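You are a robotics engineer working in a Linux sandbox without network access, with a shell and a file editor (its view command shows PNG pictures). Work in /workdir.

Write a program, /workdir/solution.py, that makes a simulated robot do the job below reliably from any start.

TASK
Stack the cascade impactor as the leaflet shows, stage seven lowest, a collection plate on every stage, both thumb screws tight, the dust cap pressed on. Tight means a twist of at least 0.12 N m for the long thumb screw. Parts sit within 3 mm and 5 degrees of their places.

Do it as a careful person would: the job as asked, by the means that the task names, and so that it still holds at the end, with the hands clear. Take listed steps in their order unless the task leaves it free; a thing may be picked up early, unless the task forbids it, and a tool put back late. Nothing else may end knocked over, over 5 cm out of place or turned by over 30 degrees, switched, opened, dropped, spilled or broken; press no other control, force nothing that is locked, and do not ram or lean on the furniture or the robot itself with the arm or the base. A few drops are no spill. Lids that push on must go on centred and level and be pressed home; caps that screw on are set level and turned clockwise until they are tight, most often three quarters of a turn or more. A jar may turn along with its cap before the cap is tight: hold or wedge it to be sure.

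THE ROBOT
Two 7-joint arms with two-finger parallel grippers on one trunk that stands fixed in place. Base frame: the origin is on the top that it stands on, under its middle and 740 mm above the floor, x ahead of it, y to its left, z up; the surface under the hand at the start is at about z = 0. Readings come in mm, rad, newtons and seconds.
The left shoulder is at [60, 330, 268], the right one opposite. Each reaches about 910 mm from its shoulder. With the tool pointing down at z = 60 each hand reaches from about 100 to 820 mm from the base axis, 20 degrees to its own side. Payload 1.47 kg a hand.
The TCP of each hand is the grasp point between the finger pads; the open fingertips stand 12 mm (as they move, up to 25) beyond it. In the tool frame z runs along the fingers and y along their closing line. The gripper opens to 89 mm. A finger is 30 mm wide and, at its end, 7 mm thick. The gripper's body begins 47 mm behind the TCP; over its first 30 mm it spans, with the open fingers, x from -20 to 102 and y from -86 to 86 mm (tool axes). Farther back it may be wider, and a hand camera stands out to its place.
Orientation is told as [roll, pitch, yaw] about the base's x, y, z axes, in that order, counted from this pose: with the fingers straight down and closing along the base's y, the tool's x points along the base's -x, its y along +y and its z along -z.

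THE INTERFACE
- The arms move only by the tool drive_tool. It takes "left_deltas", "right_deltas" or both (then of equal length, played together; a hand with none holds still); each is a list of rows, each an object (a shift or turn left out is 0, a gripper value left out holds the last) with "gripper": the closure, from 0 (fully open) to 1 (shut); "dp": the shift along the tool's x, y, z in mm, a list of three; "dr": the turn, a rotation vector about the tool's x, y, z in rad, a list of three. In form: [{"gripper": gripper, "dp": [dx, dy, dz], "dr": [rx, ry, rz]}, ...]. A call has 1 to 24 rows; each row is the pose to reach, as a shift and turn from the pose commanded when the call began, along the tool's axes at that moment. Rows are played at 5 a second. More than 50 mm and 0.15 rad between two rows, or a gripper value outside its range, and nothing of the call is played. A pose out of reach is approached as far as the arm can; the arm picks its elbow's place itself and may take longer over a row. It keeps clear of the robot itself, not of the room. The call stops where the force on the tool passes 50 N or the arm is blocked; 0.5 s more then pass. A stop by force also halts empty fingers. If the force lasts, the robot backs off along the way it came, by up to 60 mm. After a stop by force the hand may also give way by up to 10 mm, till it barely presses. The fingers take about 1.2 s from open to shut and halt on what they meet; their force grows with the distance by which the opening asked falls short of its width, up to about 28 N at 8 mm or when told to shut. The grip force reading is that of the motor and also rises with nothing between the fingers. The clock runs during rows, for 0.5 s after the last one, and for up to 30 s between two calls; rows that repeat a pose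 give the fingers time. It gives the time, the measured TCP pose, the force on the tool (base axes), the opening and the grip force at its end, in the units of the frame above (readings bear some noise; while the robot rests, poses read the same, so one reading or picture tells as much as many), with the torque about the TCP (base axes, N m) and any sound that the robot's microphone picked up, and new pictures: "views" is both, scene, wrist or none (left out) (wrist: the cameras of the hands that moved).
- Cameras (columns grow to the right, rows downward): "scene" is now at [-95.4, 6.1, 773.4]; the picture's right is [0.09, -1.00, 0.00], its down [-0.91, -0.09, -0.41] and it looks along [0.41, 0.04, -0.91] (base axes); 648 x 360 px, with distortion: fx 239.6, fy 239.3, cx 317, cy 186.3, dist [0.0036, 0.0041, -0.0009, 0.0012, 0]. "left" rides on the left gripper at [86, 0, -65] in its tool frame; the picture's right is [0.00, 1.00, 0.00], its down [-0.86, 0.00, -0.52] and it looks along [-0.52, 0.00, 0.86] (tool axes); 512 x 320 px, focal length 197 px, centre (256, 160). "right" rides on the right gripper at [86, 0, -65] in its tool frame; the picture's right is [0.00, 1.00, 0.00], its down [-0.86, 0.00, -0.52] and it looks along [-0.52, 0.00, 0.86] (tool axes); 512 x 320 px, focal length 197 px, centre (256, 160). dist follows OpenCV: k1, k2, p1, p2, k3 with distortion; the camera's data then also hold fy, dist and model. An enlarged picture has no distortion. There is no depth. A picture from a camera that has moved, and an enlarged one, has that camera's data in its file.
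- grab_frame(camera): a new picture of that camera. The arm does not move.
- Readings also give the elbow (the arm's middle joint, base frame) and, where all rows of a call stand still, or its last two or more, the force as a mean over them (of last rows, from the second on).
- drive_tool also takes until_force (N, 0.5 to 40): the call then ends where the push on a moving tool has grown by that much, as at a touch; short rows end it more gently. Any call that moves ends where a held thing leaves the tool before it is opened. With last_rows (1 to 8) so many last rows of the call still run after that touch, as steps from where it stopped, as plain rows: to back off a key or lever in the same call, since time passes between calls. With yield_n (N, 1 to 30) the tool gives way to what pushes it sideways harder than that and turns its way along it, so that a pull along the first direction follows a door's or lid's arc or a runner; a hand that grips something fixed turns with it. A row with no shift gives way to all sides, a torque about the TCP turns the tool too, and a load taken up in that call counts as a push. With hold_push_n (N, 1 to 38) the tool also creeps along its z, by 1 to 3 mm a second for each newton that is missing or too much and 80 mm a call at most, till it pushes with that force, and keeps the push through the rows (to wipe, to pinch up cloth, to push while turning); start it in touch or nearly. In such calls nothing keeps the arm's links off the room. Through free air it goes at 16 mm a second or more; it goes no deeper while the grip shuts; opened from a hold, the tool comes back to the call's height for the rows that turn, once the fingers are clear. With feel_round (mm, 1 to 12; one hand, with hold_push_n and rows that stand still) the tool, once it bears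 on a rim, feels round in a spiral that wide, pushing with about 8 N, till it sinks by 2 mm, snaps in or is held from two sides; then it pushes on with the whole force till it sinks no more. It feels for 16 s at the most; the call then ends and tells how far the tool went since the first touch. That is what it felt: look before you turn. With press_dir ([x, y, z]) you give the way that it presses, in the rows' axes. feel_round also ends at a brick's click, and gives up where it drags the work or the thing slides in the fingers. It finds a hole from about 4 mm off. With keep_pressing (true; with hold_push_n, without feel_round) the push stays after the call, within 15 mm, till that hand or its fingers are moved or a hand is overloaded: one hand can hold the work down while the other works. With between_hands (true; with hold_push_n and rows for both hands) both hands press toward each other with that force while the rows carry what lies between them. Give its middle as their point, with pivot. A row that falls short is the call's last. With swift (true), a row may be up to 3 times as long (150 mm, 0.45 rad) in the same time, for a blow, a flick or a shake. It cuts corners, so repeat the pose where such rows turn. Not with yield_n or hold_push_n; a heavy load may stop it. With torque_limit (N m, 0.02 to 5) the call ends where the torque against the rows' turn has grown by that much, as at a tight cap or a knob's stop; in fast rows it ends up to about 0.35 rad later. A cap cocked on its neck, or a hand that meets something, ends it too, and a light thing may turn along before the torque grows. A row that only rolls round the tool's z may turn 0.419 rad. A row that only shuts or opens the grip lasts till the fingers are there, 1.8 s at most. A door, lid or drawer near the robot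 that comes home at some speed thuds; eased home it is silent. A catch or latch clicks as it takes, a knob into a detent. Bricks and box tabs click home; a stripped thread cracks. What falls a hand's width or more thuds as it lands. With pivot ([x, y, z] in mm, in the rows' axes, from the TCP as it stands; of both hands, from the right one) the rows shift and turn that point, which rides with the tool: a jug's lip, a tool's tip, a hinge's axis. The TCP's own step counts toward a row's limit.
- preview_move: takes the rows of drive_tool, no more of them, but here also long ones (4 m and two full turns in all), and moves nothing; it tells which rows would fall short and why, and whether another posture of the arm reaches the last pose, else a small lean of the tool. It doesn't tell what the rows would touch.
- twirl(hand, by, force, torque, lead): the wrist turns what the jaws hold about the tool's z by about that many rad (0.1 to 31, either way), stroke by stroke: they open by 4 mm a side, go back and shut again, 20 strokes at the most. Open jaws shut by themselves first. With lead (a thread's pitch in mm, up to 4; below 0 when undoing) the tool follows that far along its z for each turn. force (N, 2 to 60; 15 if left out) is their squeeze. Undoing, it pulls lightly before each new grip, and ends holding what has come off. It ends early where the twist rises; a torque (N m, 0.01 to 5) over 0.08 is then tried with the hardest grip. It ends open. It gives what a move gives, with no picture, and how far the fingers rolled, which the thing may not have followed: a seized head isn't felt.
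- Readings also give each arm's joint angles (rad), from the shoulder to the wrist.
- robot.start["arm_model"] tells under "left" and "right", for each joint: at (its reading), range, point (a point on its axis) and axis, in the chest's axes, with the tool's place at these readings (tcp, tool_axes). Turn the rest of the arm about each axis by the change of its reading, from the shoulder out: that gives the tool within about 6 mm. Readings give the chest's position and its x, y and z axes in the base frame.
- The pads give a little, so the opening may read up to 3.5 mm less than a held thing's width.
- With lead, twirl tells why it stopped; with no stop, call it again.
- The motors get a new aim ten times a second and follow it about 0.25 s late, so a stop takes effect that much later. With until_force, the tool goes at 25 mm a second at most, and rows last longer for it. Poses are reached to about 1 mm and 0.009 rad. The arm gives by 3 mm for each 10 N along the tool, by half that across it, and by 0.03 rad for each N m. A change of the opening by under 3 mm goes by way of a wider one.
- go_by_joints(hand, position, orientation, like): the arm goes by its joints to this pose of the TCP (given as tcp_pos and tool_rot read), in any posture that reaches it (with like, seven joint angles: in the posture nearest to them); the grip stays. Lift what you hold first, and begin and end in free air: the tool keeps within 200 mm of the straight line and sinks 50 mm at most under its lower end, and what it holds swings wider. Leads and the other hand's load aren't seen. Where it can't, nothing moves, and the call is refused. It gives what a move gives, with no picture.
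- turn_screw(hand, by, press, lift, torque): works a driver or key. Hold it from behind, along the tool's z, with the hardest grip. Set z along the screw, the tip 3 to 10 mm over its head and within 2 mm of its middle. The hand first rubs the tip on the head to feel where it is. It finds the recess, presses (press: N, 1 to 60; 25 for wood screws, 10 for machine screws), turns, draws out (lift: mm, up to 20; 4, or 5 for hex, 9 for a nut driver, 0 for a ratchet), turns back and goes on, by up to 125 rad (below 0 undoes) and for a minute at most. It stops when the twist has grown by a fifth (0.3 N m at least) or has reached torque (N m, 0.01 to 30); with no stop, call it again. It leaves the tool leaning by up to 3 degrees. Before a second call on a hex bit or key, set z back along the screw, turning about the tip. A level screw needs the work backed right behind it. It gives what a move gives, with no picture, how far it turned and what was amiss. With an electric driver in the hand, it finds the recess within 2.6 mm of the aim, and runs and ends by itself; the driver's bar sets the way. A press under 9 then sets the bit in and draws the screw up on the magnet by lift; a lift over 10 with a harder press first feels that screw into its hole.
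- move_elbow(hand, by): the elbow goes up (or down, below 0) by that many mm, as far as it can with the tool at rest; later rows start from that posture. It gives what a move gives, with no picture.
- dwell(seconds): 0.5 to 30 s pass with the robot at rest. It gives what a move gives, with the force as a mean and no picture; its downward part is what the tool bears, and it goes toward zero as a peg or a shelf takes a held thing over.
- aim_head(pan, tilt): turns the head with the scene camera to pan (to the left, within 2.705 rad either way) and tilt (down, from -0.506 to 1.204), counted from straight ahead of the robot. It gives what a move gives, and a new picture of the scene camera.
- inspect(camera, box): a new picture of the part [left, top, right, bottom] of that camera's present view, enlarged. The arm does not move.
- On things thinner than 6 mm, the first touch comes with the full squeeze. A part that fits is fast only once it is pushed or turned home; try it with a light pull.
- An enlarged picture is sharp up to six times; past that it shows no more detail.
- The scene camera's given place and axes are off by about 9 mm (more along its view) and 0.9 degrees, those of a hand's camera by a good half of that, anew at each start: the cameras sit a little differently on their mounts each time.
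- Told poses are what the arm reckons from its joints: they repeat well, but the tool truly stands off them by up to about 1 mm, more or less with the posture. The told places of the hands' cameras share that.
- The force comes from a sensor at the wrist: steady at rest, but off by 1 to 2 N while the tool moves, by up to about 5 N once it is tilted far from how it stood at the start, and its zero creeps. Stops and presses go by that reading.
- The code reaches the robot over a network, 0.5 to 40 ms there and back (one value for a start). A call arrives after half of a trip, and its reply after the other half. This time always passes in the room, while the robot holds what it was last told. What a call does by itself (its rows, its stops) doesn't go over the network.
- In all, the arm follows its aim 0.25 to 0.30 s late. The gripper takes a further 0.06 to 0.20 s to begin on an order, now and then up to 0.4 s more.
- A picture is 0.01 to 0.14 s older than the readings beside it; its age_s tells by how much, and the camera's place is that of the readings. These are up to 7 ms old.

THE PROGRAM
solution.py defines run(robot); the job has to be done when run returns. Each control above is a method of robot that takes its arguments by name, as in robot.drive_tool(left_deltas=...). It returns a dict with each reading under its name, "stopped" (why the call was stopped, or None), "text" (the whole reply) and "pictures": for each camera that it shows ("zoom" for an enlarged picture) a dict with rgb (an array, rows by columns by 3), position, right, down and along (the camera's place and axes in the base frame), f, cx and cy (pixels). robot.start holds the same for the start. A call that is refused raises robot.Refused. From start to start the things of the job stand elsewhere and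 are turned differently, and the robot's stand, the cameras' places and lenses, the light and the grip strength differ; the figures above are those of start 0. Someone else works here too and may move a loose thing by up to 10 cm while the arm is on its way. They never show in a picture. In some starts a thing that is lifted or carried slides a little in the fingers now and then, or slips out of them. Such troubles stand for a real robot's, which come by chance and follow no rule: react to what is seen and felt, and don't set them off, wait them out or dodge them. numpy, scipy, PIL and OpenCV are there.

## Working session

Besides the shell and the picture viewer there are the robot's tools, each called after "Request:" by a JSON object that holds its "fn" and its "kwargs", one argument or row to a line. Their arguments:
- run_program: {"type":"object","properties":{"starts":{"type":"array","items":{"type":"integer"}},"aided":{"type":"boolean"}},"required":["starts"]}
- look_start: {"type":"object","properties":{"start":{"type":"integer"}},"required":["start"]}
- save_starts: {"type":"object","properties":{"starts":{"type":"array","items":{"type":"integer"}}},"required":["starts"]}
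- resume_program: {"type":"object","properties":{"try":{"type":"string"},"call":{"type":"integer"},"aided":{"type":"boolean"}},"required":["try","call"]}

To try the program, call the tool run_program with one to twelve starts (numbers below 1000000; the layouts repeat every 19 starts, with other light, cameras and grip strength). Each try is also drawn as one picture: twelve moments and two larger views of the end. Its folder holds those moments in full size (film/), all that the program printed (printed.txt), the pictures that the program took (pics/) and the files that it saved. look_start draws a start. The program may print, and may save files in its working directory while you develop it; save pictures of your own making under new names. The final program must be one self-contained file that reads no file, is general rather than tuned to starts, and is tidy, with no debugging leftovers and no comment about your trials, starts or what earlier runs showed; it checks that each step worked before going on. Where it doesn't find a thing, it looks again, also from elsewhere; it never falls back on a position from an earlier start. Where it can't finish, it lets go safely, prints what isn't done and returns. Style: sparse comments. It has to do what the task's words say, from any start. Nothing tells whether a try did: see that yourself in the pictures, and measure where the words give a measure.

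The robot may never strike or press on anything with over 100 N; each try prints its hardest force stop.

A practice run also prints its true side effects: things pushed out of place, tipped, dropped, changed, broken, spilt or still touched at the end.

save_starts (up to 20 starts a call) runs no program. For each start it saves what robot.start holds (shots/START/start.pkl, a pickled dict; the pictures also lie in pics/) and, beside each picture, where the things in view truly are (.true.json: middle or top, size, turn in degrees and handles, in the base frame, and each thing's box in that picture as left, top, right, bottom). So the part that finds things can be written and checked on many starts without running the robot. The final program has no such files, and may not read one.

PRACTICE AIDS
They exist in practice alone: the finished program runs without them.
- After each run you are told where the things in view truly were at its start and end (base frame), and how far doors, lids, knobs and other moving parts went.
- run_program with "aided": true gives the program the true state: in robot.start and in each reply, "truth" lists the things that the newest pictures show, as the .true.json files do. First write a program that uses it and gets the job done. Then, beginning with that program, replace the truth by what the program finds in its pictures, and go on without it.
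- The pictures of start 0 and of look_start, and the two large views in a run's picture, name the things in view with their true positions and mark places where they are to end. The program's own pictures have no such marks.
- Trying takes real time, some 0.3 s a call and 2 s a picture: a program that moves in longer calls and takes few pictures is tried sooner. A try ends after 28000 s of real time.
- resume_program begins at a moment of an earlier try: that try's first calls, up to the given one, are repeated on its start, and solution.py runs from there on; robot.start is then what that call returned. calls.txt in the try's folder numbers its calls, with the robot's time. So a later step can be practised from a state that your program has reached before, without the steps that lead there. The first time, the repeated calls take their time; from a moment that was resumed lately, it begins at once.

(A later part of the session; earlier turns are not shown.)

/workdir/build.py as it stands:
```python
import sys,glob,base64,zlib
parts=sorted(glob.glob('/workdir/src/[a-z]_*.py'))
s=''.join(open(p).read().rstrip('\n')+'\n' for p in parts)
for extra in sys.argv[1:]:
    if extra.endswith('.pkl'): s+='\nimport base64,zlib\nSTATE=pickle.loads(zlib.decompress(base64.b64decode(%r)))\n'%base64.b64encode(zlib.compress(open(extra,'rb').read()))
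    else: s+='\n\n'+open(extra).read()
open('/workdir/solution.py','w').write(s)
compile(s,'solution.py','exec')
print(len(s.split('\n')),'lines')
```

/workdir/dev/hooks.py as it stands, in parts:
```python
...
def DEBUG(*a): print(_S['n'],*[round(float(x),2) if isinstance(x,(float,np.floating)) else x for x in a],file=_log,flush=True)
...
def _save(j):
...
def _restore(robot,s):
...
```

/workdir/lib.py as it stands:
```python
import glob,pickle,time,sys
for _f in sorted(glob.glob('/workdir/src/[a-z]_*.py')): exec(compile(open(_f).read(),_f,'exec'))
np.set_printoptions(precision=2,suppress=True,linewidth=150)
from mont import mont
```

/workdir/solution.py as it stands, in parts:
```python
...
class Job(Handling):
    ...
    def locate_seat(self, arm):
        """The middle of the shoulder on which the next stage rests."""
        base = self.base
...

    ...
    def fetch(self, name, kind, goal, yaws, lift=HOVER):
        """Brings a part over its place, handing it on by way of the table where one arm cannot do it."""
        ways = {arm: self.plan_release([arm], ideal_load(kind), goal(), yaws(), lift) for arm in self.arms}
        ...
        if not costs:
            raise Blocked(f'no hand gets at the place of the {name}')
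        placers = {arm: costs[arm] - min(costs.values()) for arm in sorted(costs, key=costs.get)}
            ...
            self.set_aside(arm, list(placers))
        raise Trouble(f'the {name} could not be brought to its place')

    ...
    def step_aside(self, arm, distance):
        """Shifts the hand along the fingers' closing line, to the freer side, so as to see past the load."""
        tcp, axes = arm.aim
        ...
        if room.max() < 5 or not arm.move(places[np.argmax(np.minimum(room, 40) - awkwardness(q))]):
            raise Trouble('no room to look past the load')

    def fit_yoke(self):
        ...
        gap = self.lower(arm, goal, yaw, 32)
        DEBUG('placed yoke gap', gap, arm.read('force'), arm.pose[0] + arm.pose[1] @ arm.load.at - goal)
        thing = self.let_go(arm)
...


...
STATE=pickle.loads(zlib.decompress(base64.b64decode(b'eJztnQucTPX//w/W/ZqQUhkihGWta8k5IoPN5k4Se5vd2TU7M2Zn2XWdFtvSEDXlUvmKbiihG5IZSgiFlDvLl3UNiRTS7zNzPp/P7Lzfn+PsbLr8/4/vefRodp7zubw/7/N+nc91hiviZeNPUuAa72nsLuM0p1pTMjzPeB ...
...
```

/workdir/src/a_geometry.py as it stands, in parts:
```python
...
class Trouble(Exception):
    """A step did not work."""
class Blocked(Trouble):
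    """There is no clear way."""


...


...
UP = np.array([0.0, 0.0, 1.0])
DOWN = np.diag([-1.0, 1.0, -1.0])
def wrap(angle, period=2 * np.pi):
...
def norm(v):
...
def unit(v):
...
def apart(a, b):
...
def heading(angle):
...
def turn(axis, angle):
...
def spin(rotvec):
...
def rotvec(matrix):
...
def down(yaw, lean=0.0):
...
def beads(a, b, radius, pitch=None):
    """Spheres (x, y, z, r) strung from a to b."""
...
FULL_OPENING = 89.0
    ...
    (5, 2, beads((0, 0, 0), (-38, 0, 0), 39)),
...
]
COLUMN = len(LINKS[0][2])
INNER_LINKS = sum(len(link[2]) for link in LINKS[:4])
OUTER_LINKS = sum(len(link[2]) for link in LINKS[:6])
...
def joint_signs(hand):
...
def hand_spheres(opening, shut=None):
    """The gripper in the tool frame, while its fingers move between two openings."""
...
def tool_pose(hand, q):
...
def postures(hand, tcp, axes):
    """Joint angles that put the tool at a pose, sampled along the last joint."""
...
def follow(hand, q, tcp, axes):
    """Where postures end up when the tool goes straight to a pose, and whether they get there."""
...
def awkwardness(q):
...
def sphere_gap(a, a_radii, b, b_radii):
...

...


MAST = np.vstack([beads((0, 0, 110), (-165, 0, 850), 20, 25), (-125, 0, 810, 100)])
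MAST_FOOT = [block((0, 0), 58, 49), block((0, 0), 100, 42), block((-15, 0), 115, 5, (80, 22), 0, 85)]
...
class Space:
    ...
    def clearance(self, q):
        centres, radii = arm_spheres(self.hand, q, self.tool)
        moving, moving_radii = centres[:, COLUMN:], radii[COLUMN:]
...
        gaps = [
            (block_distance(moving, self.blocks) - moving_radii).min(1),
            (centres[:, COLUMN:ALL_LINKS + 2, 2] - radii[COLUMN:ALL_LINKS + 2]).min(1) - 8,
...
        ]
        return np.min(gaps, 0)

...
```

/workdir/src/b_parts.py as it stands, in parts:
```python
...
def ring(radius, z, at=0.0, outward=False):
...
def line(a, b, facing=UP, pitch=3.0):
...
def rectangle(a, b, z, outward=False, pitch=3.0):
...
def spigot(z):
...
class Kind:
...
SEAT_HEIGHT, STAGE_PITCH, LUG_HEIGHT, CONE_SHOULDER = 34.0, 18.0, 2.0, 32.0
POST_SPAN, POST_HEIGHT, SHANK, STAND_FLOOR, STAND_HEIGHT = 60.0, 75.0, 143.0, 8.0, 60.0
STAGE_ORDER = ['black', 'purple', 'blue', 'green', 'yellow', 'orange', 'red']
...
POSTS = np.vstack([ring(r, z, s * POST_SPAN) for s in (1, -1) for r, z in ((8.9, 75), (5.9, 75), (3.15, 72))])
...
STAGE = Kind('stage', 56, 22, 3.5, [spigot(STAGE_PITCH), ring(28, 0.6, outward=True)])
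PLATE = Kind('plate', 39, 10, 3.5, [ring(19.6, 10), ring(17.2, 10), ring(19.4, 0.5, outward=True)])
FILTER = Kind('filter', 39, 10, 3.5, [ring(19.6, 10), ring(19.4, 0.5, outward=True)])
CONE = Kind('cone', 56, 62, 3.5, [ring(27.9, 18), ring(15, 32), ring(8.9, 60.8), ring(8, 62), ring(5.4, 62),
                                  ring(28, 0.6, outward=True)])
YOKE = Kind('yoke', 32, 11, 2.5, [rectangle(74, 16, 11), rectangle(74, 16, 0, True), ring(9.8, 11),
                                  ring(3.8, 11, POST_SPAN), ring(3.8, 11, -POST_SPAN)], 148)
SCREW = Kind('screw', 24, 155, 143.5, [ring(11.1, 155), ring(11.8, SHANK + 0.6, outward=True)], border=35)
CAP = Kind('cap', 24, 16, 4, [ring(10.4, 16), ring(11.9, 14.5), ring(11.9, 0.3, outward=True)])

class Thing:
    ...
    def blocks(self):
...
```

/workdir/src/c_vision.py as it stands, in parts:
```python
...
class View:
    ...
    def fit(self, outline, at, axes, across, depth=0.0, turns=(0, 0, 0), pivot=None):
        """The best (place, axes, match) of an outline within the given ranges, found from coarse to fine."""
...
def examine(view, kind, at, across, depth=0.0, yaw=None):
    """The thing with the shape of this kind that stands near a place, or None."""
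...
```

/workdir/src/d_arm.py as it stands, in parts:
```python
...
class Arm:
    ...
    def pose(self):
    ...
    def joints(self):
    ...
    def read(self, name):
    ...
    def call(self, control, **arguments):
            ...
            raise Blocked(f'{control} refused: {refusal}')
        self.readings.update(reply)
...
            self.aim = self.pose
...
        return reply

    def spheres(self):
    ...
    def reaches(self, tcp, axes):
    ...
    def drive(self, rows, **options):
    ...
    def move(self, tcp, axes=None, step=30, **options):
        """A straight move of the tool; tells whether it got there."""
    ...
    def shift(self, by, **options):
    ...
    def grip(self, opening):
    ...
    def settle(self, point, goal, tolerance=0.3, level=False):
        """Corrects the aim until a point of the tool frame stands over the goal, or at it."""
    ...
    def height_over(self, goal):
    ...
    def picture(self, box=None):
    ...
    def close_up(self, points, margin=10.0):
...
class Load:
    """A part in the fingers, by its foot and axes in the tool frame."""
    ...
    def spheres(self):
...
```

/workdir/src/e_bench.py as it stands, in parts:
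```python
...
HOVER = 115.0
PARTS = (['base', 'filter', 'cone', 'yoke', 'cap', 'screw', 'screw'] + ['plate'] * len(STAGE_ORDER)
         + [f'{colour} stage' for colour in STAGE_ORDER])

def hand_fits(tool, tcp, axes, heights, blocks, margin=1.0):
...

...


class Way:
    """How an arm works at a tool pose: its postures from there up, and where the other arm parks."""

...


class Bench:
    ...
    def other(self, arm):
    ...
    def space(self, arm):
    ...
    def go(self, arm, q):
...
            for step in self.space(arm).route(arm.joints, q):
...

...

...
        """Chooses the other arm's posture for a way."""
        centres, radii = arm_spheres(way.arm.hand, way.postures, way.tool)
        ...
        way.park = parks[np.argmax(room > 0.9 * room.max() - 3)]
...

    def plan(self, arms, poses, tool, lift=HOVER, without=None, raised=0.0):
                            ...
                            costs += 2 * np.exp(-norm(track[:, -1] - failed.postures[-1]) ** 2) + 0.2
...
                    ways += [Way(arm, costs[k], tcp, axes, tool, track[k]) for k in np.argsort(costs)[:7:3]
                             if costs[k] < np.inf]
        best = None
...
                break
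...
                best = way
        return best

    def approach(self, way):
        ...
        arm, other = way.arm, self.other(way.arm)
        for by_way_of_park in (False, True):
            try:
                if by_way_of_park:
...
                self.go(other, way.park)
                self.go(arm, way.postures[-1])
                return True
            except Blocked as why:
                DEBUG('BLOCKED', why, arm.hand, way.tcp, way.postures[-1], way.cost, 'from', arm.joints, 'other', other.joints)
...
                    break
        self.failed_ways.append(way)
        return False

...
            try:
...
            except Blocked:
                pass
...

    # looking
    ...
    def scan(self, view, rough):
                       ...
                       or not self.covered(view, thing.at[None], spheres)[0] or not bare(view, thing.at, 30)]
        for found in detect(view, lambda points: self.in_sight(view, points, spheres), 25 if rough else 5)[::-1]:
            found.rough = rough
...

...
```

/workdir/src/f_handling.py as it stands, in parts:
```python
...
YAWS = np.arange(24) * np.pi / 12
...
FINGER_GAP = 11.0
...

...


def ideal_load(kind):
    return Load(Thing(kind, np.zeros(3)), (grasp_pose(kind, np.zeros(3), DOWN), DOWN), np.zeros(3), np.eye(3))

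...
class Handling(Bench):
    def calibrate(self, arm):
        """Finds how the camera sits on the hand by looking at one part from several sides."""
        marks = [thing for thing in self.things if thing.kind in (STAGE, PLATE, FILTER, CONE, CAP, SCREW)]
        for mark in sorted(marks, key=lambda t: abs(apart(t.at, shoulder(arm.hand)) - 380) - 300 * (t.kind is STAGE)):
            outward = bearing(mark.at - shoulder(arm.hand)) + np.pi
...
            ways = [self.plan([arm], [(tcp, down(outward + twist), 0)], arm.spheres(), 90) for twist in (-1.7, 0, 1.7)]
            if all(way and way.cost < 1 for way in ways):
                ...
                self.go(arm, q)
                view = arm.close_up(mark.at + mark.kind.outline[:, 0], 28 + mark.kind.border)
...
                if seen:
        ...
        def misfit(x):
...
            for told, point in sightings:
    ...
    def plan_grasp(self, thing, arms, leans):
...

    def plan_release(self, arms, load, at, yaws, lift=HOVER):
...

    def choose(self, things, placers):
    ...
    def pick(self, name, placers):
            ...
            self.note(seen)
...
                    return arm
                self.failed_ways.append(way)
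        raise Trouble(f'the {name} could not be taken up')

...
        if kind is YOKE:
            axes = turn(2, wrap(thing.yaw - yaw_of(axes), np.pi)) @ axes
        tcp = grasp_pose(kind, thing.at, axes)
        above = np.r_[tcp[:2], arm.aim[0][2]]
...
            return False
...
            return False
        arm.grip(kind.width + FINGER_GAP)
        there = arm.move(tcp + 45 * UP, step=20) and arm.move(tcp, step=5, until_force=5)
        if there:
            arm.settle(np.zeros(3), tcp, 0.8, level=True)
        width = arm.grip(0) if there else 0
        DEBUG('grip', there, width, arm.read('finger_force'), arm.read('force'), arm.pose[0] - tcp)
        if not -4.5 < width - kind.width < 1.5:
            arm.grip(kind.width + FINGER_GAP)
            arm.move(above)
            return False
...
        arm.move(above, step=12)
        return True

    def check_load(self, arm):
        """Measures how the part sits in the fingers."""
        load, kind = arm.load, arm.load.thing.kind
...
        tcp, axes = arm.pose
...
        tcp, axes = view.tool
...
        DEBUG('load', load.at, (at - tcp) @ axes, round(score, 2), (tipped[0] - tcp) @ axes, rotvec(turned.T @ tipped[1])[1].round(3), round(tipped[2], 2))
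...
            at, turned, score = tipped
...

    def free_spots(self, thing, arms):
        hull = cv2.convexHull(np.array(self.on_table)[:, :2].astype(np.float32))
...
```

```bash
cd /workdir && python3 - <<'E'
def edit(p,*pairs):
    s=open(p).read()
    for a,b in pairs:
        assert a in s,(p,a)
        s=s.replace(a,b)
    open(p,'w').write(s)
edit('src/a_geometry.py',
('''    """There is no clear way."""
''','''    """There is no clear way."""


class Dropped(Trouble):
    """A part has slipped out of the fingers."""
'''),
('''    (5, 2, beads((-76, 0, 0), (-76, 0, 150), 39)),
''','''    (5, 2, beads((-76, 0, 0), (-76, 0, 112), 39)),
    (5, 2, np.array([[-76, 0, 148, 48.0]])),
'''),
('''            sphere_gap(moving, moving_radii, self.spheres[:, :3], self.spheres[:, 3]) - 6,
            sphere_gap(centres[:, OUTER_LINKS:], radii[OUTER_LINKS:], centres[:, :INNER_LINKS], radii[:INNER_LINKS]) - 8,
''','''            leeway(sphere_gap(moving, moving_radii, self.spheres[:, :3], self.spheres[:, 3])),
            leeway(sphere_gap(centres[:, OUTER_LINKS:], radii[OUTER_LINKS:], *inner)),
'''),
('''        moving, moving_radii = centres[:, COLUMN:], radii[COLUMN:]
''','''        moving, moving_radii = centres[:, COLUMN:], radii[COLUMN:]
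        inner = centres[:, :INNER_LINKS], radii[:INNER_LINKS]
'''),
('''MAST = np.vstack(''','''def leeway(gap):
    """What a gap to the robot's own body counts for: its controller keeps a wider berth."""
    return (gap - 3) / 2


MAST = np.vstack('''))
edit('src/b_parts.py',
("[ring(19.5, 10), ring(17, 10), ring(19.3, 0.5, outward=True)]","[ring(19.6, 10), ring(17.2, 10), ring(19.4, 0.5, outward=True)]"),
("[ring(19.5, 10), ring(19.3, 0.5, outward=True)]","[ring(19.6, 10), ring(19.4, 0.5, outward=True)]"),
("Kind('cap', 24, 15, 4, [ring(10.4, 15), ring(11.9, 13.5),","Kind('cap', 24, 16, 4, [ring(10.4, 16), ring(11.9, 14.5),"))
edit('src/d_arm.py',
('''        self.readings.update(reply)
        return reply
''','''        self.readings.update(reply)
        if self.load and 'left the tool' in str(reply.get('stopped')):
            self.aim = self.pose
            raise Dropped(f'the {self.load.thing.name} has slipped out')
        return reply
'''))
edit('src/e_bench.py',
('''    def finds_room(self, way):
        """Chooses the other arm's posture for a way."""''','''    def make_room(self, way):
        """Chooses the other arm's posture for a way."""'''),
('''        return room.max() > 10
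''','''        way.cost += crowding(leeway(room.max())) - crowding(np.inf)
'''),
('''                    costs = np.where(gaps > 1, costs + 10 / (np.clip(gaps, 1, 30) + 2), np.inf)
''','''                    costs += crowding(gaps)
'''),
('''        return next((way for way in sorted(ways, key=lambda w: w.cost)[:40] if self.finds_room(way)), None)
''','''        best = None
        for way in sorted(ways, key=lambda w: w.cost)[:40]:
            if best and way.cost > best.cost - 0.05:
                break
            self.make_room(way)
            if way.cost < (best.cost if best else np.inf):
                best = way
        return best
'''),
('''class Way:''','''def crowding(gap):
    return np.where(gap > 1, 10 / (np.clip(gap, 1, 30) + 2), np.inf)


class Way:'''),
('''        for by_way_of_park in (False, True):
            try:
                if by_way_of_park:
                    self.go(arm, self.parks(arm)[0])
                self.go(other, way.park)
                self.go(arm, way.postures[-1])
                return True
            except Blocked as why:
                DEBUG('BLOCKED', why, arm.hand, way.tcp, way.postures[-1], way.cost, 'from', arm.joints, 'other', other.joints)
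        self.failed_ways.append(way)
        return False
''','''        for by_way_of_park in (False, True):
            try:
                if by_way_of_park:
                    self.withdraw(arm)
                self.go(other, way.park)
                self.go(arm, way.postures[-1])
                return True
            except Blocked as why:
                DEBUG('BLOCKED', why, arm.hand, way.tcp, way.postures[-1], way.cost, 'from', arm.joints, 'other', other.joints)
                if 'refused' in str(why) and np.abs(other.joints - way.park).max() < 0.1:
                    break
        self.failed_ways.append(way)
        return False

    def withdraw(self, arm):
        """Parks an arm where it is out of the other's way."""
        parks = self.parks(arm)
        parks = parks[np.argsort(np.sin(parks[:, 0]) > 0.5, kind='stable')]
        for park in parks[self.space(arm).clearance(parks) > 10][:7:2]:
            try:
                return self.go(arm, park)
            except Blocked:
                pass
        raise Blocked(f'the {arm.hand} arm cannot withdraw')
'''),
("20 if rough else 5)","25 if rough else 5)"),
("if np.abs(q - arm.joints).max() > 0.02:","if np.abs(q - arm.joints).max() > 0.06 or norm(tool_pose(arm.hand, q)[0] - arm.pose[0]) > 4:"))
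edit('src/f_handling.py',
("if thing.kind in (STAGE, PLATE, FILTER, CONE, CAP)]","if thing.kind in (STAGE, PLATE, FILTER, CONE, CAP, SCREW)]"),
("- 200 * (t.kind is STAGE)):","- 300 * (t.kind is STAGE)):"),
("            tcp = mark.at + 150 * UP\n","            tcp = mark.at + (mark.kind.height + 130) * UP\n"),
("mark.kind.outline[:, 0], 26)\n                seen = examine(view, mark.kind, mark.at, 26, 12)","mark.kind.outline[:, 0], 28 + mark.kind.border)\n                seen = examine(view, mark.kind, mark.at, 30, 30)"),
("rows = [x[:3] / 6, x[3:6] / 0.012, [(x[8] - top[2]) / 0.5]]","rows = [x[:3] / [6, 6, 12], x[3:6] / 0.012, [(x[8] - mark.at[2] - top[2]) / 0.5]]"))
E
sed -n 1,20p runs/010_start57/calls.txt >/dev/null; python3 - <<'E'
p='/workdir/src/f_handling.py';s=open(p).read()
a=s.index("    def take(self, arm, thing, way):");b=s.index("    def free_spots(")
s=s[:a]+'''    def take(self, arm, thing, axes):
        """Grasps a part that stands below the hand and lifts it; tells whether that worked."""
        kind = thing.kind
        if kind is YOKE:
            axes = turn(2, wrap(thing.yaw - yaw_of(axes), np.pi)) @ axes
        tcp = grasp_pose(kind, thing.at, axes)
        above = np.r_[tcp[:2], arm.aim[0][2]]
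        if not hand_fits(fingers_for(kind), tcp, axes, np.linspace(0, above[2] - tcp[2], 6), self.blocks(thing), -1):
            return False
        if not (arm.reaches(tcp, axes) and arm.move(above, axes)):
            return False
        arm.grip(kind.width + FINGER_GAP)
        there = arm.move(tcp + 45 * UP, step=20) and arm.move(tcp, step=5, until_force=5)
        if there:
            arm.settle(np.zeros(3), tcp, 0.8, level=True)
        width = arm.grip(0) if there else 0
        DEBUG('grip', there, width, arm.read('finger_force'), arm.read('force'), arm.pose[0] - tcp)
        if not -4.5 < width - kind.width < 1.5:
            arm.grip(kind.width + FINGER_GAP)
            arm.move(above)
            return False
        self.things = [other for other in self.things if other is not thing]
        arm.load = Load(thing, arm.pose, thing.at, turn(2, yaw_of(axes)))
        arm.load.at[1], arm.load.axes = 0, axes.T @ turn(2, yaw_of(axes))
        arm.move(above, step=12)
        return True

    def check_load(self, arm):
        """Measures how the part sits in the fingers."""
        load, kind = arm.load, arm.load.thing.kind
        if arm.read('grip_width') < kind.width / 2:
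            raise Dropped(f'the {load.thing.name} has slipped out')
        tcp, axes = arm.pose
        view = arm.close_up(tcp + (load.at + kind.outline[:, 0] @ load.axes.T) @ axes.T, kind.border + 3)
        tcp, axes = view.tool
        at, turned, score = view.fit(kind.outline, tcp + axes @ load.at, axes @ load.axes, (14, 1.5), 8)
        tipped = view.fit(kind.outline, at, turned, (3, 0.5), 4, (0, 0.3, 0))
        DEBUG('load', load.at, (at - tcp) @ axes, round(score, 2), (tipped[0] - tcp) @ axes, rotvec(turned.T @ tipped[1])[1].round(3), round(tipped[2], 2))
        if kind is not SCREW and tipped[2] > 1.15 * score and norm(rotvec(turned.T @ tipped[1])) > 0.03:
            at, turned, score = tipped
        if score < 0.15:
            raise Trouble(f'the {load.thing.name} sits badly in the fingers')
        arm.load = Load(load.thing, view.tool, at, turned)

    def lower(self, arm, goal, yaw, entry, force=5.0):
        """Lowers the load until it touches, and tells how far above the goal that is."""
        tcp, axes = arm.load.tool_pose(goal, yaw)
        if not (arm.move(np.r_[tcp[:2], arm.aim[0][2]], axes) and arm.move(tcp + (entry + 22) * UP, step=15)):
            raise Trouble(f'the way down with the {arm.load.thing.name} was cut short')
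        if arm.move(tcp + entry * UP, step=4, until_force=force):
            arm.settle(arm.load.at, goal)
            arm.shift(-(entry + 4) * UP, step=0.8, until_force=force)
        return arm.height_over(goal)

    def let_go(self, arm, rise=HOVER):
        thing, arm.load = arm.load.thing, None
        arm.grip(thing.kind.width + FINGER_GAP)
        arm.shift(rise * UP, step=15)
        return thing

'''+s[b:]
s=s.replace('''            if seen.name == name and self.take(arm, seen, way):
                return arm
''','''            if seen.name == name:
                if self.take(arm, seen, way.axes):
                    return arm
                self.failed_ways.append(way)
''')
s=s.replace('''        tool = hand_spheres(thing.kind.width + FINGER_GAP, thing.kind.width)
        return self.plan(arms, grasp_poses(thing, leans), tool, 80 if thing.kind is SCREW else HOVER, thing)
''','''        lift = 80 if thing.kind is SCREW else HOVER
        return self.plan(arms, grasp_poses(thing, leans), fingers_for(thing.kind), lift, thing)
''')
s=s.replace('''        tool = hand_spheres(load.thing.kind.width + FINGER_GAP, load.thing.kind.width)
        return self.plan(arms, [(*load.tool_pose(at, yaw), 0) for yaw in yaws], tool, lift, raised=8)
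''','''        poses = [(*load.tool_pose(at, yaw), 0) for yaw in yaws]
        return self.plan(arms, poses, fingers_for(load.thing.kind), lift, raised=8)
''')
s=s.replace('''def ideal_load(kind):''','''def fingers_for(kind):
    return hand_spheres(kind.width + FINGER_GAP, kind.width)


def ideal_load(kind):''')
open(p,'w').write(s)
E
cat > dev/screw2.py <<'E'
SCREW_TIP = np.vstack([line((0, s * r, a), (0, s * r, b), (-1, 0, 0), 2) for s in (1, -1) for r, a, b in ((3, 0, 14), (2.4, 18, 40))] + [ring(3, 0, outward=True), ring(2.4, 14, outward=True)] * 2)
YOKE_HOLE = np.vstack([ring(3.8, 0), ring(3.8, -11, outward=True) * [[1], [1], [-1]]])
def truth(j,arm):
    r=arm.call('inspect',camera=arm.hand,box=[216,150,296,250])
    DEBUG('T',[(t['name'][-5:],t['centre'],t['yaw'],t['tilt'],t['foot_top_z']) for t in r.get('truth',[]) if t['name'][-4:] in('crew','yoke','cone',' cap')],arm.read('force'),arm.read('moment'),arm.pose[0],arm.joints[6])
def tipfit(arm,view,slack):
    load=arm.load;tcp,axes=view.tool;at=tcp+axes@load.at;turned=axes@load.axes
    tip,_,score=view.fit(SCREW_TIP,at,turned,slack,pivot=np.zeros(3))
    knob=at+149*turned[:,2];up=unit(knob-tip)
    arm.load=Load(load.thing,view.tool,knob-149*up,spin(np.cross(turned[:,2],up))@turned)
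    DEBUG('tip',arm.load.at,score)
def insert(j,side):
    b=j.base;post=b.at+side*60*heading(b.yaw)+[-1.2,-1,0]
    arm,yaw=j.fetch('screw',SCREW,lambda:post+64*UP,lambda:YAWS,175)
    j.check_load(arm)
    tcp,axes=arm.pose;tipfit(arm,arm.close_up(tcp+axes@arm.load.at,25),18)
    hole=post+203*UP
    arm.move(*arm.load.tool_pose(hole+22*UP,yaw))
    view=arm.close_up(hole,15);tipfit(arm,view,4)
    hole,_,score=view.fit(YOKE_HOLE,hole,np.eye(3),7,pivot=np.zeros(3));DEBUG('hole',hole,score)
    arm.move(*arm.load.tool_pose(hole+3*UP,yaw),step=5);arm.settle(arm.load.at,hole,0.2)
    arm.close_up(hole,15)
    arm.shift(-6.5*UP,step=0.8,until_force=3);DEBUG('in',arm.pose[0]+arm.pose[1]@arm.load.at-hole,arm.read('force'))
    arm.close_up(hole,15);truth(j,arm)
    ok=arm.shift(-26*UP,step=2,until_force=3);DEBUG(ok,arm.read('force'));truth(j,arm)
    ok=ok and arm.move(arm.load.tool_pose(post+160*UP,yaw)[0],step=4,until_force=3) and arm.move(arm.load.tool_pose(post+80*UP,yaw)[0],step=5,until_force=3);DEBUG(ok,arm.read('force'));truth(j,arm)
    arm.picture()
    ok=ok and arm.shift(-20*UP,step=1,until_force=4);DEBUG('touch',ok,arm.height_over(post));truth(j,arm)
    j.stack.append(arm.load.thing);arm.load.thing.at=post+70*UP;arm.load=None;arm.grip(34);truth(j,arm)
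    arm.move(np.r_[post[:2],arm.aim[0][2]+3],down(yaw))
    return arm
def run(robot):
    j=_restore(robot,STATE)
    try:
        for a in j.arms: a.aim=a.pose
        j.arms[1].mount[2]-=1.3
        arm=insert(j,1)
        for k in range(4):
            r=arm.call('twirl',hand=arm.hand,by=6.28,lead=1.0);arm.aim=arm.pose;truth(j,arm)
        arm.picture()
    except Exception: print(traceback.format_exc()[-700:])
    _save(j)
E
python3 build.py dev/hooks.py runs/014_start80/state525.pkl dev/screw2.py
```

```text
1571 lines
```

Request:
{"fn": "resume_program", "kwargs": {
  "try": "014_start80",
  "call": 525,
  "aided": true
}}

```text
start 80: the program ran to its end; ended at 894 s after 63 calls; force stops 0; side effects: none; picture: runs/019_start80/film.png
truly, at the start (base frame, mm): impactor base middle [260.0, 164.0, 38.0], turned -130.0 degrees; backup filter middle [124.0, -14.0, 5.0], turned -28.0 degrees; black jet stage middle [401.0, 248.0, 11.0], turned 133.0 degrees; collection plate middle [195.0, -81.0, 5.0], turned 147.0 degrees; purple jet stage middle [349.0, 413.0, 11.0], turned -138.0 degrees; collection plate middle [233.0, -156.0, 5.0], turned 33.0 degrees; blue jet stage middle [267.0, 349.0, 11.0], turned -28.0 degrees; collection plate middle [285.0, -95.0, 5.0], turned -43.0 degrees; green jet stage middle [204.0, 285.0, 11.0], turned -132.0 degrees; collection plate middle [441.0, 190.0, 5.0], turned 157.0 degrees; yellow jet stage middle [567.0, 165.0, 11.0], turned -66.0 degrees; collection plate middle [114.0, 237.0, 5.0], turned -11.0 degrees; orange jet stage middle [443.0, 347.0, 11.0], turned 134.0 degrees; collection plate middle [121.0, -121.0, 5.0], turned -43.0 degrees; red jet stage middle [621.0, 386.0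, 11.0], turned -5.0 degrees; collection plate middle [35.0, 177.0, 5.0], turned -84.0 degrees
truly, at the end (base frame, mm): impactor base middle [261.0, 164.0, 38.0], turned -129.0 degrees; black jet stage middle [259.0, 165.0, 45.0], turned 89.0 degrees; purple jet stage middle [260.0, 166.0, 63.0], turned 133.0 degrees; blue jet stage middle [260.0, 166.0, 81.0], turned -132.0 degrees; green jet stage middle [261.0, 166.0, 99.0], turned -176.0 degrees; yellow jet stage middle [261.0, 166.0, 117.0], turned -125.0 degrees; orange jet stage middle [261.0, 166.0, 135.0], turned 90.0 degrees; red jet stage middle [261.0, 166.0, 153.0], turned -49.0 degrees; inlet cone middle [261.0, 166.0, 191.0], turned -141.0 degrees; clamp yoke middle [260.0, 165.0, 197.0], turned -129.0 degrees; long thumb screw middle [-25.0, -182.0, 86.0], turned -107.0 degrees; long thumb screw middle [297.0, 212.0, 145.0], turned 161.0 degrees; dust cap middle [268.0, 11.0, 8.0], turned -11.0 degrees; leaflet middle [570.0, -53.0, 133.0], turned -135.0 degrees
cpu 25
```

```bash
cd /workdir; cut -c1-420 runs/019_start80/debug.txt | sed "s/\.0\b//g; s/('screw', \[-2[0-9], -182[^)]*)//"
```

```text
528 seen screw left [  52.84 -209.03    8.  ] ('screw', array([  42.63, -202.64,    8.  ]), 0.64) cost 1.12 [ 1.46  0.28  0.14  1.84 -0.04  1.02 -0.74]
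529    * preview_move left left hand would fall short: row 1, 2, 3 (row 1: the arm would meet the other arm; short by 15 mm and 0 rad; no clear posture reaches the last pose from here; it does with the tool turned by [-0.192, -0.192, 0] rad about the base axes)
533 seen screw left [  42.63 -202.64    8.  ] ('screw', array([  42.35, -202.76,    8.  ]), 0.56) cost 1.17 [ 1.79  0.26 -0.2   1.87  0.06  1.02  1.04]
534    * preview_move left left hand would fall short: row 2, 3 (row 2: the arm would meet the other arm; short by 14 mm and 0 rad; another posture of the arm reaches the last pose)
539 seen screw left [  42.35 -202.76    8.  ] ('screw', array([  43.1 , -202.94,    8.  ]), 0.55) cost 1.45 [ 2.04  0.29 -0.48  1.87  0.15  1.02 -2.43]
540    * preview_move left left hand would fall short: row 3 (row 3: the arm would meet the other arm; short by 18 mm and 0 rad; no clear posture reaches the last pose from here; it does with the tool turned by [-0.192, 0.192, 0] rad about the base axes)
544 seen screw left [  43.1  -202.94    8.  ] ('screw', array([  42.77, -203.22,    8.27]), 0.58) cost 1.74 [ 1.3   0.27  0.33  1.87 -0.1   1.02  2.72]
552 grip True 23.5 28.4 [-0.3  0.6  0.2] [ 0.6  -0.05  0.48]
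555 load [  0.42   0.   168.9 ] [ -0.83   0.36 169.38] 0.51 [ -0.83   0.36 169.38] 0 0.51
556 tip [ -0.28  -0.48 169.37] 0.48
558 tip [ -0.13  -0.33 169.37] 0.53
558 hole [298.59 214.11 203.  ] 0.56
566 in [-0.2  -0.17 -3.27] [-0.2  0.3 -0.2]
568 T [(' cone', [260, 167, 191], -142, 0, [160, 222]), (' yoke', [260, 168, 197], -130, 0, [192, 203]), , ('screw', [299, 214, 278], 163, 0, [200, 355]), ('t cap', [268, 11, 8], -11, 0, [0, 15])] [-0.2  0.3 -0.2] [-0.02 -0.01  0.  ] [299.5 213.9 369.1] -0.06
569 True [-0.3  0.2 -0.1]
570 T [(' cone', [260, 167, 191], -142, 0, [160, 222]), (' yoke', [260, 168, 197], -130, 0, [192, 203]), , ('screw', [299, 213, 252], 163, 0, [174, 329]), ('t cap', [268, 11, 8], -11, 0, [0, 15])] [-0.3  0.2 -0.1] [-0.02 -0.04  0.  ] [299.6 213.8 342.9] -0.06
572 True [-0.4  0.4 -0.3]
573 T [(' cone', [259, 167, 191], -142, 0, [160, 222]), (' yoke', [259, 166, 197], -130, 0, [192, 203]), , ('screw', [297, 211, 158], 163, 0, [80, 235]), ('t cap', [268, 11, 8], -11, 0, [0, 15])] [-0.4  0.4 -0.3] [-0.05 -0.04  0.  ] [297.7 211.5 249.1] -0.05
575    * drive_tool left stopped in row 11 (left hand): the force on the tool changed by as much as was asked; the commanded pose now lies on the row's line, as far along as the tool got
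575 touch False 70.43
576 T [(' cone', [260, 166, 191], -142, 0, [160, 222]), (' yoke', [259, 165, 197], -130, 0, [192, 203]), , ('screw', [296, 211, 149], 163, 0, [71, 226]), ('t cap', [268, 11, 8], -11, 0, [0, 15])] [-0.5  0.2  0.1] [-0.04  0.01  0.01] [297.1 211.2 239.8] -0.05
578 T [(' cone', [260, 166, 191], -142, 0, [160, 222]), (' yoke', [259, 165, 197], -130, 0, [192, 203]), , ('screw', [296, 211, 149], 163, 0, [71, 226]), ('t cap', [268, 11, 8], -11, 0, [0, 15])] [-0.1  0.4  0.1] [-0.03  0.    0.  ] [297.7 211.4 239.9] -0.05
580    * twirl left fingers rolled: 6.283 | strokes: 3
581 T [(' cone', [260, 166, 191], -142, 0, [160, 222]), (' yoke', [260, 165, 197], -129, 0, [192, 203]), , ('screw', [297, 211, 148], 162, 0, [70, 225]), ('t cap', [268, 11, 8], -11, 0, [0, 15])] [-0.2  0.4 -0.1] [-0.05 -0.01  0.  ] [296.8 211.7 242.2] -2.54
582    * twirl left fingers rolled: 6.283 | strokes: 3
583 T [(' cone', [260, 166, 191], -142, 0, [160, 222]), (' yoke', [260, 165, 197], -129, 0, [192, 203]), , ('screw', [297, 212, 147], 162, 0, [69, 224]), ('t cap', [268, 11, 8], -11, 0, [0, 15])] [-0.3  0.2  0.1] [-0.01 -0.03  0.  ] [296.6 212.1 241.5] -2.54
584    * twirl left fingers rolled: 6.283 | strokes: 3
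585 T [(' cone', [261, 166, 191], -141, 0, [160, 222]), (' yoke', [260, 165, 197], -129, 0, [192, 203]), , ('screw', [297, 212, 146], 161, 0, [68, 223]), ('t cap', [268, 11, 8], -11, 0, [0, 15])] [0.  0.5 0.1] [-0.05  0.02  0.  ] [296.8 211.9 240.8] -2.54
586    * twirl left fingers rolled: 6.283 | strokes: 3
587 T [(' cone', [261, 166, 191], -141, 0, [160, 222]), (' yoke', [260, 165, 197], -129, 0, [192, 203]), , ('screw', [297, 212, 145], 161, 0, [67, 222]), ('t cap', [268, 11, 8], -11, 0, [0, 15])] [-0.4  0.4  0.2] [-0.04 -0.05  0.  ] [297.2 212.1 239.9] -2.54
```

```bash
cd /workdir && sed -n '552,590p' runs/019_start80/calls.txt | awk '{printf "%s:%s(%.1f) ", $1,$4,$2-p; p=$2} END {print ""}'; OMP_NUM_THREADS=1 python3 vw.py '019_start80' 555-590
```

```text
552:drive_tool(763.0) 553:drive_tool(1.9) 554:go_by_joints(4.3) 555:inspect(0.0) 556:inspect(0.1) 557:drive_tool(0.8) 558:inspect(0.0) 559:drive_tool(1.4) 560:drive_tool(0.8) 561:drive_tool(0.7) 562:drive_tool(0.8) 563:drive_tool(0.7) 564:drive_tool(0.8) 565:inspect(0.0) 566:drive_tool(2.3) 567:inspect(0.1) 568:inspect(0.0) 569:drive_tool(3.2) 570:inspect(0.0) 571:drive_tool(1.3) 572:drive_tool(3.8) 573:inspect(0.0) 574:grab_frame(0.0) 575:drive_tool(2.8) 576:inspect(0.0) 577:drive_tool(1.4) 578:inspect(0.0) 579:drive_tool(0.8) 580:twirl(19.8) 581:inspect(0.0) 582:twirl(27.0) 583:inspect(0.0) 584:twirl(28.1) 585:inspect(0.0) 586:twirl(27.6) 587:inspect(0.0) 588:grab_frame(0.0) 
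```

View /workdir/tmp/m.png

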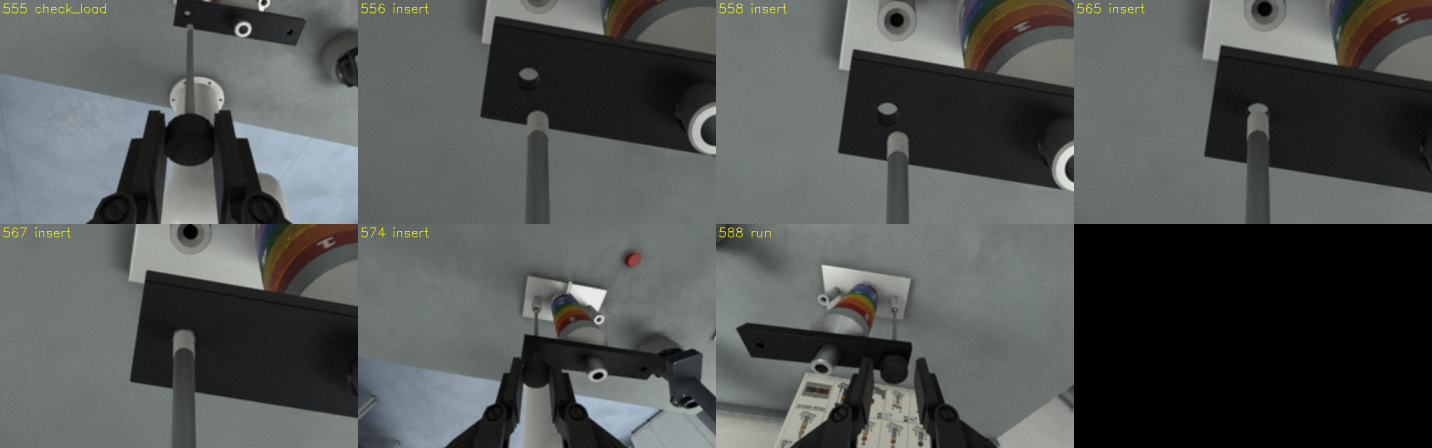

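```bash
cd /workdir && cat > src/g_job.py <<'E'


# ---------------------------------------------------------------- the job

STACKED = ['filter'] + [name for colour in STAGE_ORDER for name in (f'{colour} stage', 'plate')] + ['cone']
THREAD_PITCH, TIGHT = 1.0, 0.2
YOKE_TOP = SEAT_HEIGHT + len(STAGE_ORDER) * STAGE_PITCH + CONE_SHOULDER + YOKE.height
SCREW_HOME = YOKE_TOP - SHANK
CAP_DEPTH = 13.0
FOOTPRINT = np.vstack([POSTS, rectangle(85, 45, 12)])
TUBE_TOP = np.vstack([ring(8.9, -1.2), ring(8, 0), ring(5.4, 0)])
YOKE_HOLE = np.vstack([ring(3.8, 0), ring(3.8, -YOKE.height, outward=True) * [[1], [1], [-1]]])
SCREW_TIP = np.vstack([line((0, s * r, a), (0, s * r, b), (-1, 0, 0), 2)
                       for s in (1, -1) for r, a, b in ((3, 0, 14), (2.4, 18, 40))]
                      + [ring(3, 0, outward=True), ring(2.4, 14, outward=True)] * 2)


def limited(vector, length):
    return unit(vector) * min(norm(vector), length)


class Job(Handling):
    @property
    def base(self):
        return self.find('base')[0]

    def stacked(self, kind):
        return [thing for thing in self.stack if thing.kind is kind]

    def seat(self):
        """The middle of the shoulder on which the next stage rests."""
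        stages = self.stacked(STAGE)
        return stages[-1].at + STAGE_PITCH * UP if stages else self.base.at + SEAT_HEIGHT * UP

    def locate(self, arm, outline, at, yaw=0.0, slack=8, sweep=0.0):
        """The place and turn of an outline on the stack, whose height is known."""
        view = arm.close_up(at + outline[:, 0] @ turn(2, yaw).T, slack + 3)
        found, axes, score = view.fit(outline, at, turn(2, yaw), slack, 1.5, (0, 0, sweep))
        DEBUG('locate', at, found - at, round(yaw_of(axes) - wrap(yaw), 3), score)
        if score < 0.18:
            raise Trouble('the stack is not as it should be')
        return found, yaw_of(axes)

    def locate_seat(self, arm):
        at = self.locate(arm, spigot(0), self.seat(), slack=8 if self.stack else 25)[0]
        if not self.stacked(STAGE):
            self.base.at[:2], self.base.rough = at[:2], False
        return at

    def fetch(self, name, kind, goal, yaws=lambda: YAWS, lift=HOVER):
        """Brings a part over its place, handing it on by way of the table where one arm cannot do it."""
        ways = {arm: self.plan_release([arm], ideal_load(kind), goal(), yaws(), lift) for arm in self.arms}
        costs = {arm: way.cost for arm, way in ways.items() if way}
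        if not costs:
            raise Blocked(f'no hand gets at the place of the {name}')
        placers = {arm: costs[arm] - min(costs.values()) for arm in sorted(costs, key=costs.get)}
        for _ in range(3):
            arm = self.pick(name, placers)
            upright = abs(arm.load.axes[0, 2]) < 0.1 or kind is SCREW
            for _ in range(3 * upright):
                way = self.plan_release([arm], arm.load, goal(), yaws(), lift)
                if way and self.approach(way):
                    return arm, yaw_of(way.axes)
            self.set_aside(arm, list(placers))
        raise Trouble(f'the {name} could not be brought to its place')

    def stack_part(self, name):
        kind = {'filter': FILTER, 'plate': PLATE, 'cone': CONE}.get(name, STAGE)
        inlay = kind in (PLATE, FILTER)
        rest = LUG_HEIGHT * UP * inlay
        arm, yaw = self.fetch(name, kind, lambda: self.seat() + rest)
        for _ in range(4):
            self.check_load(arm)
            goal = self.locate_seat(arm) + rest
            # the play of each joint is used to keep the stack plumb
            plumb = limited((self.base.at - goal) * [0.7, 0.7, 0], 0 if inlay else 0.45)
            gap = self.lower(arm, goal + plumb, yaw, 5 if inlay else 8)
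            DEBUG('placed', name, 'gap', gap, arm.read('force'), arm.pose[0] + arm.pose[1] @ arm.load.at - goal, 'drift', (goal - self.base.at)[:2])
            if gap > (2.2 if inlay else 3):
                arm.shift((HOVER - gap) * UP, step=15)
                continue
            thing = self.let_go(arm)
            at = self.locate(arm, kind.outline, goal)[0]
            if apart(at, goal) < 1.7:
                thing.at = np.r_[at[:2], (self.seat() + rest)[2]]
                return self.stack.append(thing)
            thing.at = at + 2 * UP
            if not self.take(arm, thing, arm.aim[1]):
                break
        raise Trouble(f'the {name} does not go into its seat')

    def step_aside(self, arm, distance):
        """Shifts the hand along the fingers' closing line, to the freer side, so as to see past the load."""
        tcp, axes = arm.aim
        places = [tcp + side * distance * axes[:, 1] for side in (1, -1)]
        q, reached = follow(arm.hand, np.array([arm.joints] * 2), np.array(places), axes)
        room = np.where(reached, self.space(arm).clearance(q), -1)
        if room.max() < 3 or not arm.move(places[np.argmax(np.minimum(room, 30) - awkwardness(q))]):
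            raise Trouble('no room to look past the load')

    def fit_yoke(self):
        base, cone = self.base, self.stacked(CONE)[0]
        arm, yaw = self.fetch('yoke', YOKE, lambda: cone.at + CONE_SHOULDER * UP, lambda: base.yaw + YAWS[::12])
        for _ in range(4):
            self.step_aside(arm, 85)
            self.check_load(arm)
            goal = self.locate(arm, CONE.outline, cone.at)[0] + CONE_SHOULDER * UP
            foot, base.yaw = self.locate(arm, FOOTPRINT, base.at, base.yaw, 3, 0.12)
            base.at[:2], cone.at[:2] = foot[:2], goal[:2]
            yaw += wrap(base.yaw - yaw, np.pi)
            gap = self.lower(arm, goal, yaw, 33)
            DEBUG('placed yoke gap', gap, arm.read('force'), arm.pose[0] + arm.pose[1] @ arm.load.at - goal, 'drift', (goal - base.at)[:2])
            if gap < 5:
                yoke = self.let_go(arm)
                yoke.at = cone.at + CONE_SHOULDER * UP
                yoke.yaw = self.locate(arm, YOKE.outline, yoke.at, base.yaw, 3, 0.12)[1]
                return self.stack.append(yoke)
            arm.shift((HOVER - gap) * UP, step=8)
        raise Trouble('the yoke does not go over the tube')

    def post(self, side):
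        return self.base.at + side * POST_SPAN * heading(self.base.yaw)

    def check_tip(self, arm, view, slack):
        """Measures how the held screw slants."""
        tcp, axes = view.tool
        at, turned = tcp + axes @ arm.load.at, axes @ arm.load.axes
        tip, _, score = view.fit(SCREW_TIP, at, turned, slack, pivot=np.zeros(3))
        DEBUG('tip', (tip - tcp) @ axes, score)
        if score < 0.2:
            raise Trouble('the screw sits badly in the fingers')
        knob = at + SCREW.height * turned[:, 2]
        up = unit(knob - tip)
        arm.load = Load(arm.load.thing, view.tool, knob - SCREW.height * up, spin(np.cross(turned[:, 2], up)) @ turned)

    def yoke_slope(self, arm, side):
        """How far the yoke's end at this side is tipped down."""
        yoke = self.stacked(YOKE)[0]
        view = arm.close_up(yoke.at + YOKE.outline[:, 0] @ turn(2, yoke.yaw).T)
        at, axes, score = view.fit(YOKE.outline, yoke.at, turn(2, yoke.yaw), 3, 0, (0, 0.1, 0.12))
        DEBUG('yoke', at - yoke.at, round(yaw_of(axes) - wrap(yoke.yaw), 3), round(-side * axes[2, 0], 3), score)
        yoke.yaw = yaw_of(axes)
        return -side * axes[2, 0]

    def enter_yoke(self, arm, side, yaw):
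        """Threads the held screw through the yoke, which would tip unfelt if the tip missed the hole."""
        yoke = self.stacked(YOKE)[0]
        for nudge in (0, 0, 0.7, -0.7, 1.4, -1.4):
            self.check_load(arm)
            self.check_tip(arm, arm.close_up(arm.pose[0] + arm.pose[1] @ arm.load.at, 30), 22)
            level = self.yoke_slope(arm, side)
            hole = yoke.at + side * POST_SPAN * heading(yoke.yaw) + YOKE.height * UP
            arm.move(*arm.load.tool_pose(hole + 24 * UP, yaw), step=10)
            view = arm.close_up(hole, 15)
            self.check_tip(arm, view, 4)
            hole, _, score = view.fit(YOKE_HOLE, hole, np.eye(3), 5, pivot=np.zeros(3))
            DEBUG('hole', hole, score)
            if score < 0.2:
                continue
            aim = hole + nudge * heading(yaw) + MISS()  # DEBUG
            arm.move(*arm.load.tool_pose(aim + 2.5 * UP, yaw), step=5)
            arm.settle(arm.load.at, aim, 0.2)
            if arm.shift(-6.5 * UP, step=0.8, until_force=3) and self.yoke_slope(arm, side) - level < 0.02:
                if arm.shift(-25 * UP, step=2, until_force=3):
                    return hole
            arm.move(arm.load.tool_pose(aim + 30 * UP, yaw)[0], step=3)
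        raise Trouble('the screw does not go through the yoke')

    def insert_screw(self, side):
        arm, yaw = self.fetch('screw', SCREW, lambda: self.post(side) + SCREW_HOME * UP, lift=175)
        hole = self.enter_yoke(arm, side, yaw)
        along = heading(self.base.yaw)
        slant = (self.post(side) - hole) @ along
        post = self.post(side) - (slant - np.clip(slant, -1.5, 1.5)) * along
        arm.move(arm.load.tool_pose(post + (YOKE_TOP - 45) * UP, yaw)[0], step=4, until_force=3)
        for nudge in [np.zeros(3), *2.5 * heading(YAWS[::6])]:
            if arm.move(arm.load.tool_pose(post + nudge + (POST_HEIGHT + 4) * UP, yaw)[0], step=5, until_force=4):
                arm.shift(-14 * UP, step=1, until_force=4)
            DEBUG('post', arm.height_over(post), arm.read('force'))
            if arm.height_over(post) < POST_HEIGHT - 2:
                break
        else:
            raise Trouble('the screw does not find its post')
        screw, arm.load = arm.load.thing, None
        screw.at = post + (POST_HEIGHT - 4) * UP
        self.stack.append(screw)
        arm.grip(SCREW.width + FINGER_GAP)
        self.run_down(arm, screw, yaw)
        arm.shift(80 * UP, step=15)

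    def run_down(self, arm, screw, yaw):
        """Spins a screw in with long, light strokes until its knob is just over the yoke."""
        def roll(angle, opening):
            closure = {'gripper': 1 - opening / FULL_OPENING}
            turns = np.linspace(0, angle, int(abs(angle) / 0.41) + 2)
            return [closure] + [{'dr': [0, 0, turned]} for turned in turns[1:]]

        arm.move(knob_grasp(screw), down(yaw), step=5)
        sign = joint_signs(arm.hand)[6]
        while screw.at[2] > SCREW_HOME + 1.2:
            stroke = min(5.6, (screw.at[2] - SCREW_HOME - 1) / THREAD_PITCH * 2 * np.pi)
            arm.drive(roll(-stroke / 2 - sign * arm.joints[6], SCREW.width + 8))
            arm.move(knob_grasp(screw))
            reply = arm.drive(roll(stroke, SCREW.width - 3), torque_limit=0.08)
            DEBUG('stroke', screw.at[2], arm.read('force'), arm.read('moment'), arm.read('finger_force'), arm.joints[6])
            if reply['stopped']:
                break
            screw.at[2] -= stroke / (2 * np.pi) * THREAD_PITCH
        arm.opening = None
        arm.grip(SCREW.width + FINGER_GAP)

    def tighten(self, side):
        screw = min(self.stacked(SCREW), key=lambda thing: apart(thing.at, self.post(side)))
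        way = self.plan(self.arms, [(knob_grasp(screw), down(yaw), 0) for yaw in YAWS], fingers_for(SCREW), 70, screw)
        if not (way and self.approach(way)):
            raise Blocked('no hand gets at the screw')
        arm = way.arm
        arm.grip(SCREW.width + FINGER_GAP)
        seen = examine(arm.close_up(screw.at + SCREW.outline[:, 0], SCREW.border), SCREW, screw.at, 10, 0)
        DEBUG('knob', screw.at, seen and (seen.at, seen.score))
        arm.move(knob_grasp(screw), step=10)
        for _ in range(3):
            reply = arm.call('twirl', hand=arm.hand, by=12.0, lead=THREAD_PITCH, torque=TIGHT)
            arm.aim = arm.pose
            DEBUG('twirl', reply['stopped'], [k for k in reply if not k.startswith(('left', 'right'))])
            if reply['stopped']:
                break
        arm.opening = None
        arm.grip(SCREW.width + FINGER_GAP)
        arm.shift(70 * UP, step=15)

    def press_cap(self):
        cone = self.stacked(CONE)[0]
        arm, yaw = self.fetch('cap', CAP, lambda: cone.at + (CONE.height - CAP_DEPTH) * UP)
        self.check_load(arm)
        goal = self.locate(arm, TUBE_TOP, cone.at + CONE.height * UP)[0] - CAP_DEPTH * UP
        gap = self.lower(arm, goal, yaw, CAP_DEPTH + 3)
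        DEBUG('cap', gap, arm.read('force')); truth(self, arm)
        for push in (10, 20, 30):
            arm.drive([{}] * 10, hold_push_n=push)
            DEBUG('cap', push, arm.height_over(goal), arm.read('force')); truth(self, arm)
        cap = self.let_go(arm)
        cap.at = self.locate(arm, CAP.outline, goal)[0]
        self.stack.append(cap)


def knob_grasp(screw):
    return grasp_pose(SCREW, screw.at + 3 * UP, DOWN)
E
cat >> dev/hooks.py <<'E'
def truth(j,arm):
    r=arm.call('inspect',camera=arm.hand,box=[216,150,296,250])
    DEBUG('T',*[(t['name'][-5:],*map(int,t['centre'][:2]),int(t['yaw']),t['tilt'],*map(int,t['foot_top_z'])) for t in r.get('truth',[]) if t['name'][-4:] in('crew','yoke','cone',' cap','base')])
_MISS=[]
def MISS(): return _MISS.pop(0) if _MISS else 0
E
cat > dev/screw3.py <<'E'
def run(robot):
    j=_restore(robot,STATE)
    try:
        for a in j.arms: a.aim=a.pose
        j.arms[1].mount[2]-=1.3;L=j.arms[0]
        j.base.at[:2]=258,165.2;j.stack[-1].at[2]=192;j.stack[-2].at[2]=160;j.stack[-1].yaw=j.base.yaw
        _MISS.append(np.array([0,1.8,0]))
        for s in (1,-1): j.insert_screw(s);truth(j,L)
        for s in (-1,1): j.tighten(s);truth(j,L)
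        j.press_cap()
    except Exception: print(traceback.format_exc()[-700:])
    _save(j)
E
python3 build.py dev/hooks.py runs/014_start80/state525.pkl dev/screw3.py
```

```text
1697 lines
```

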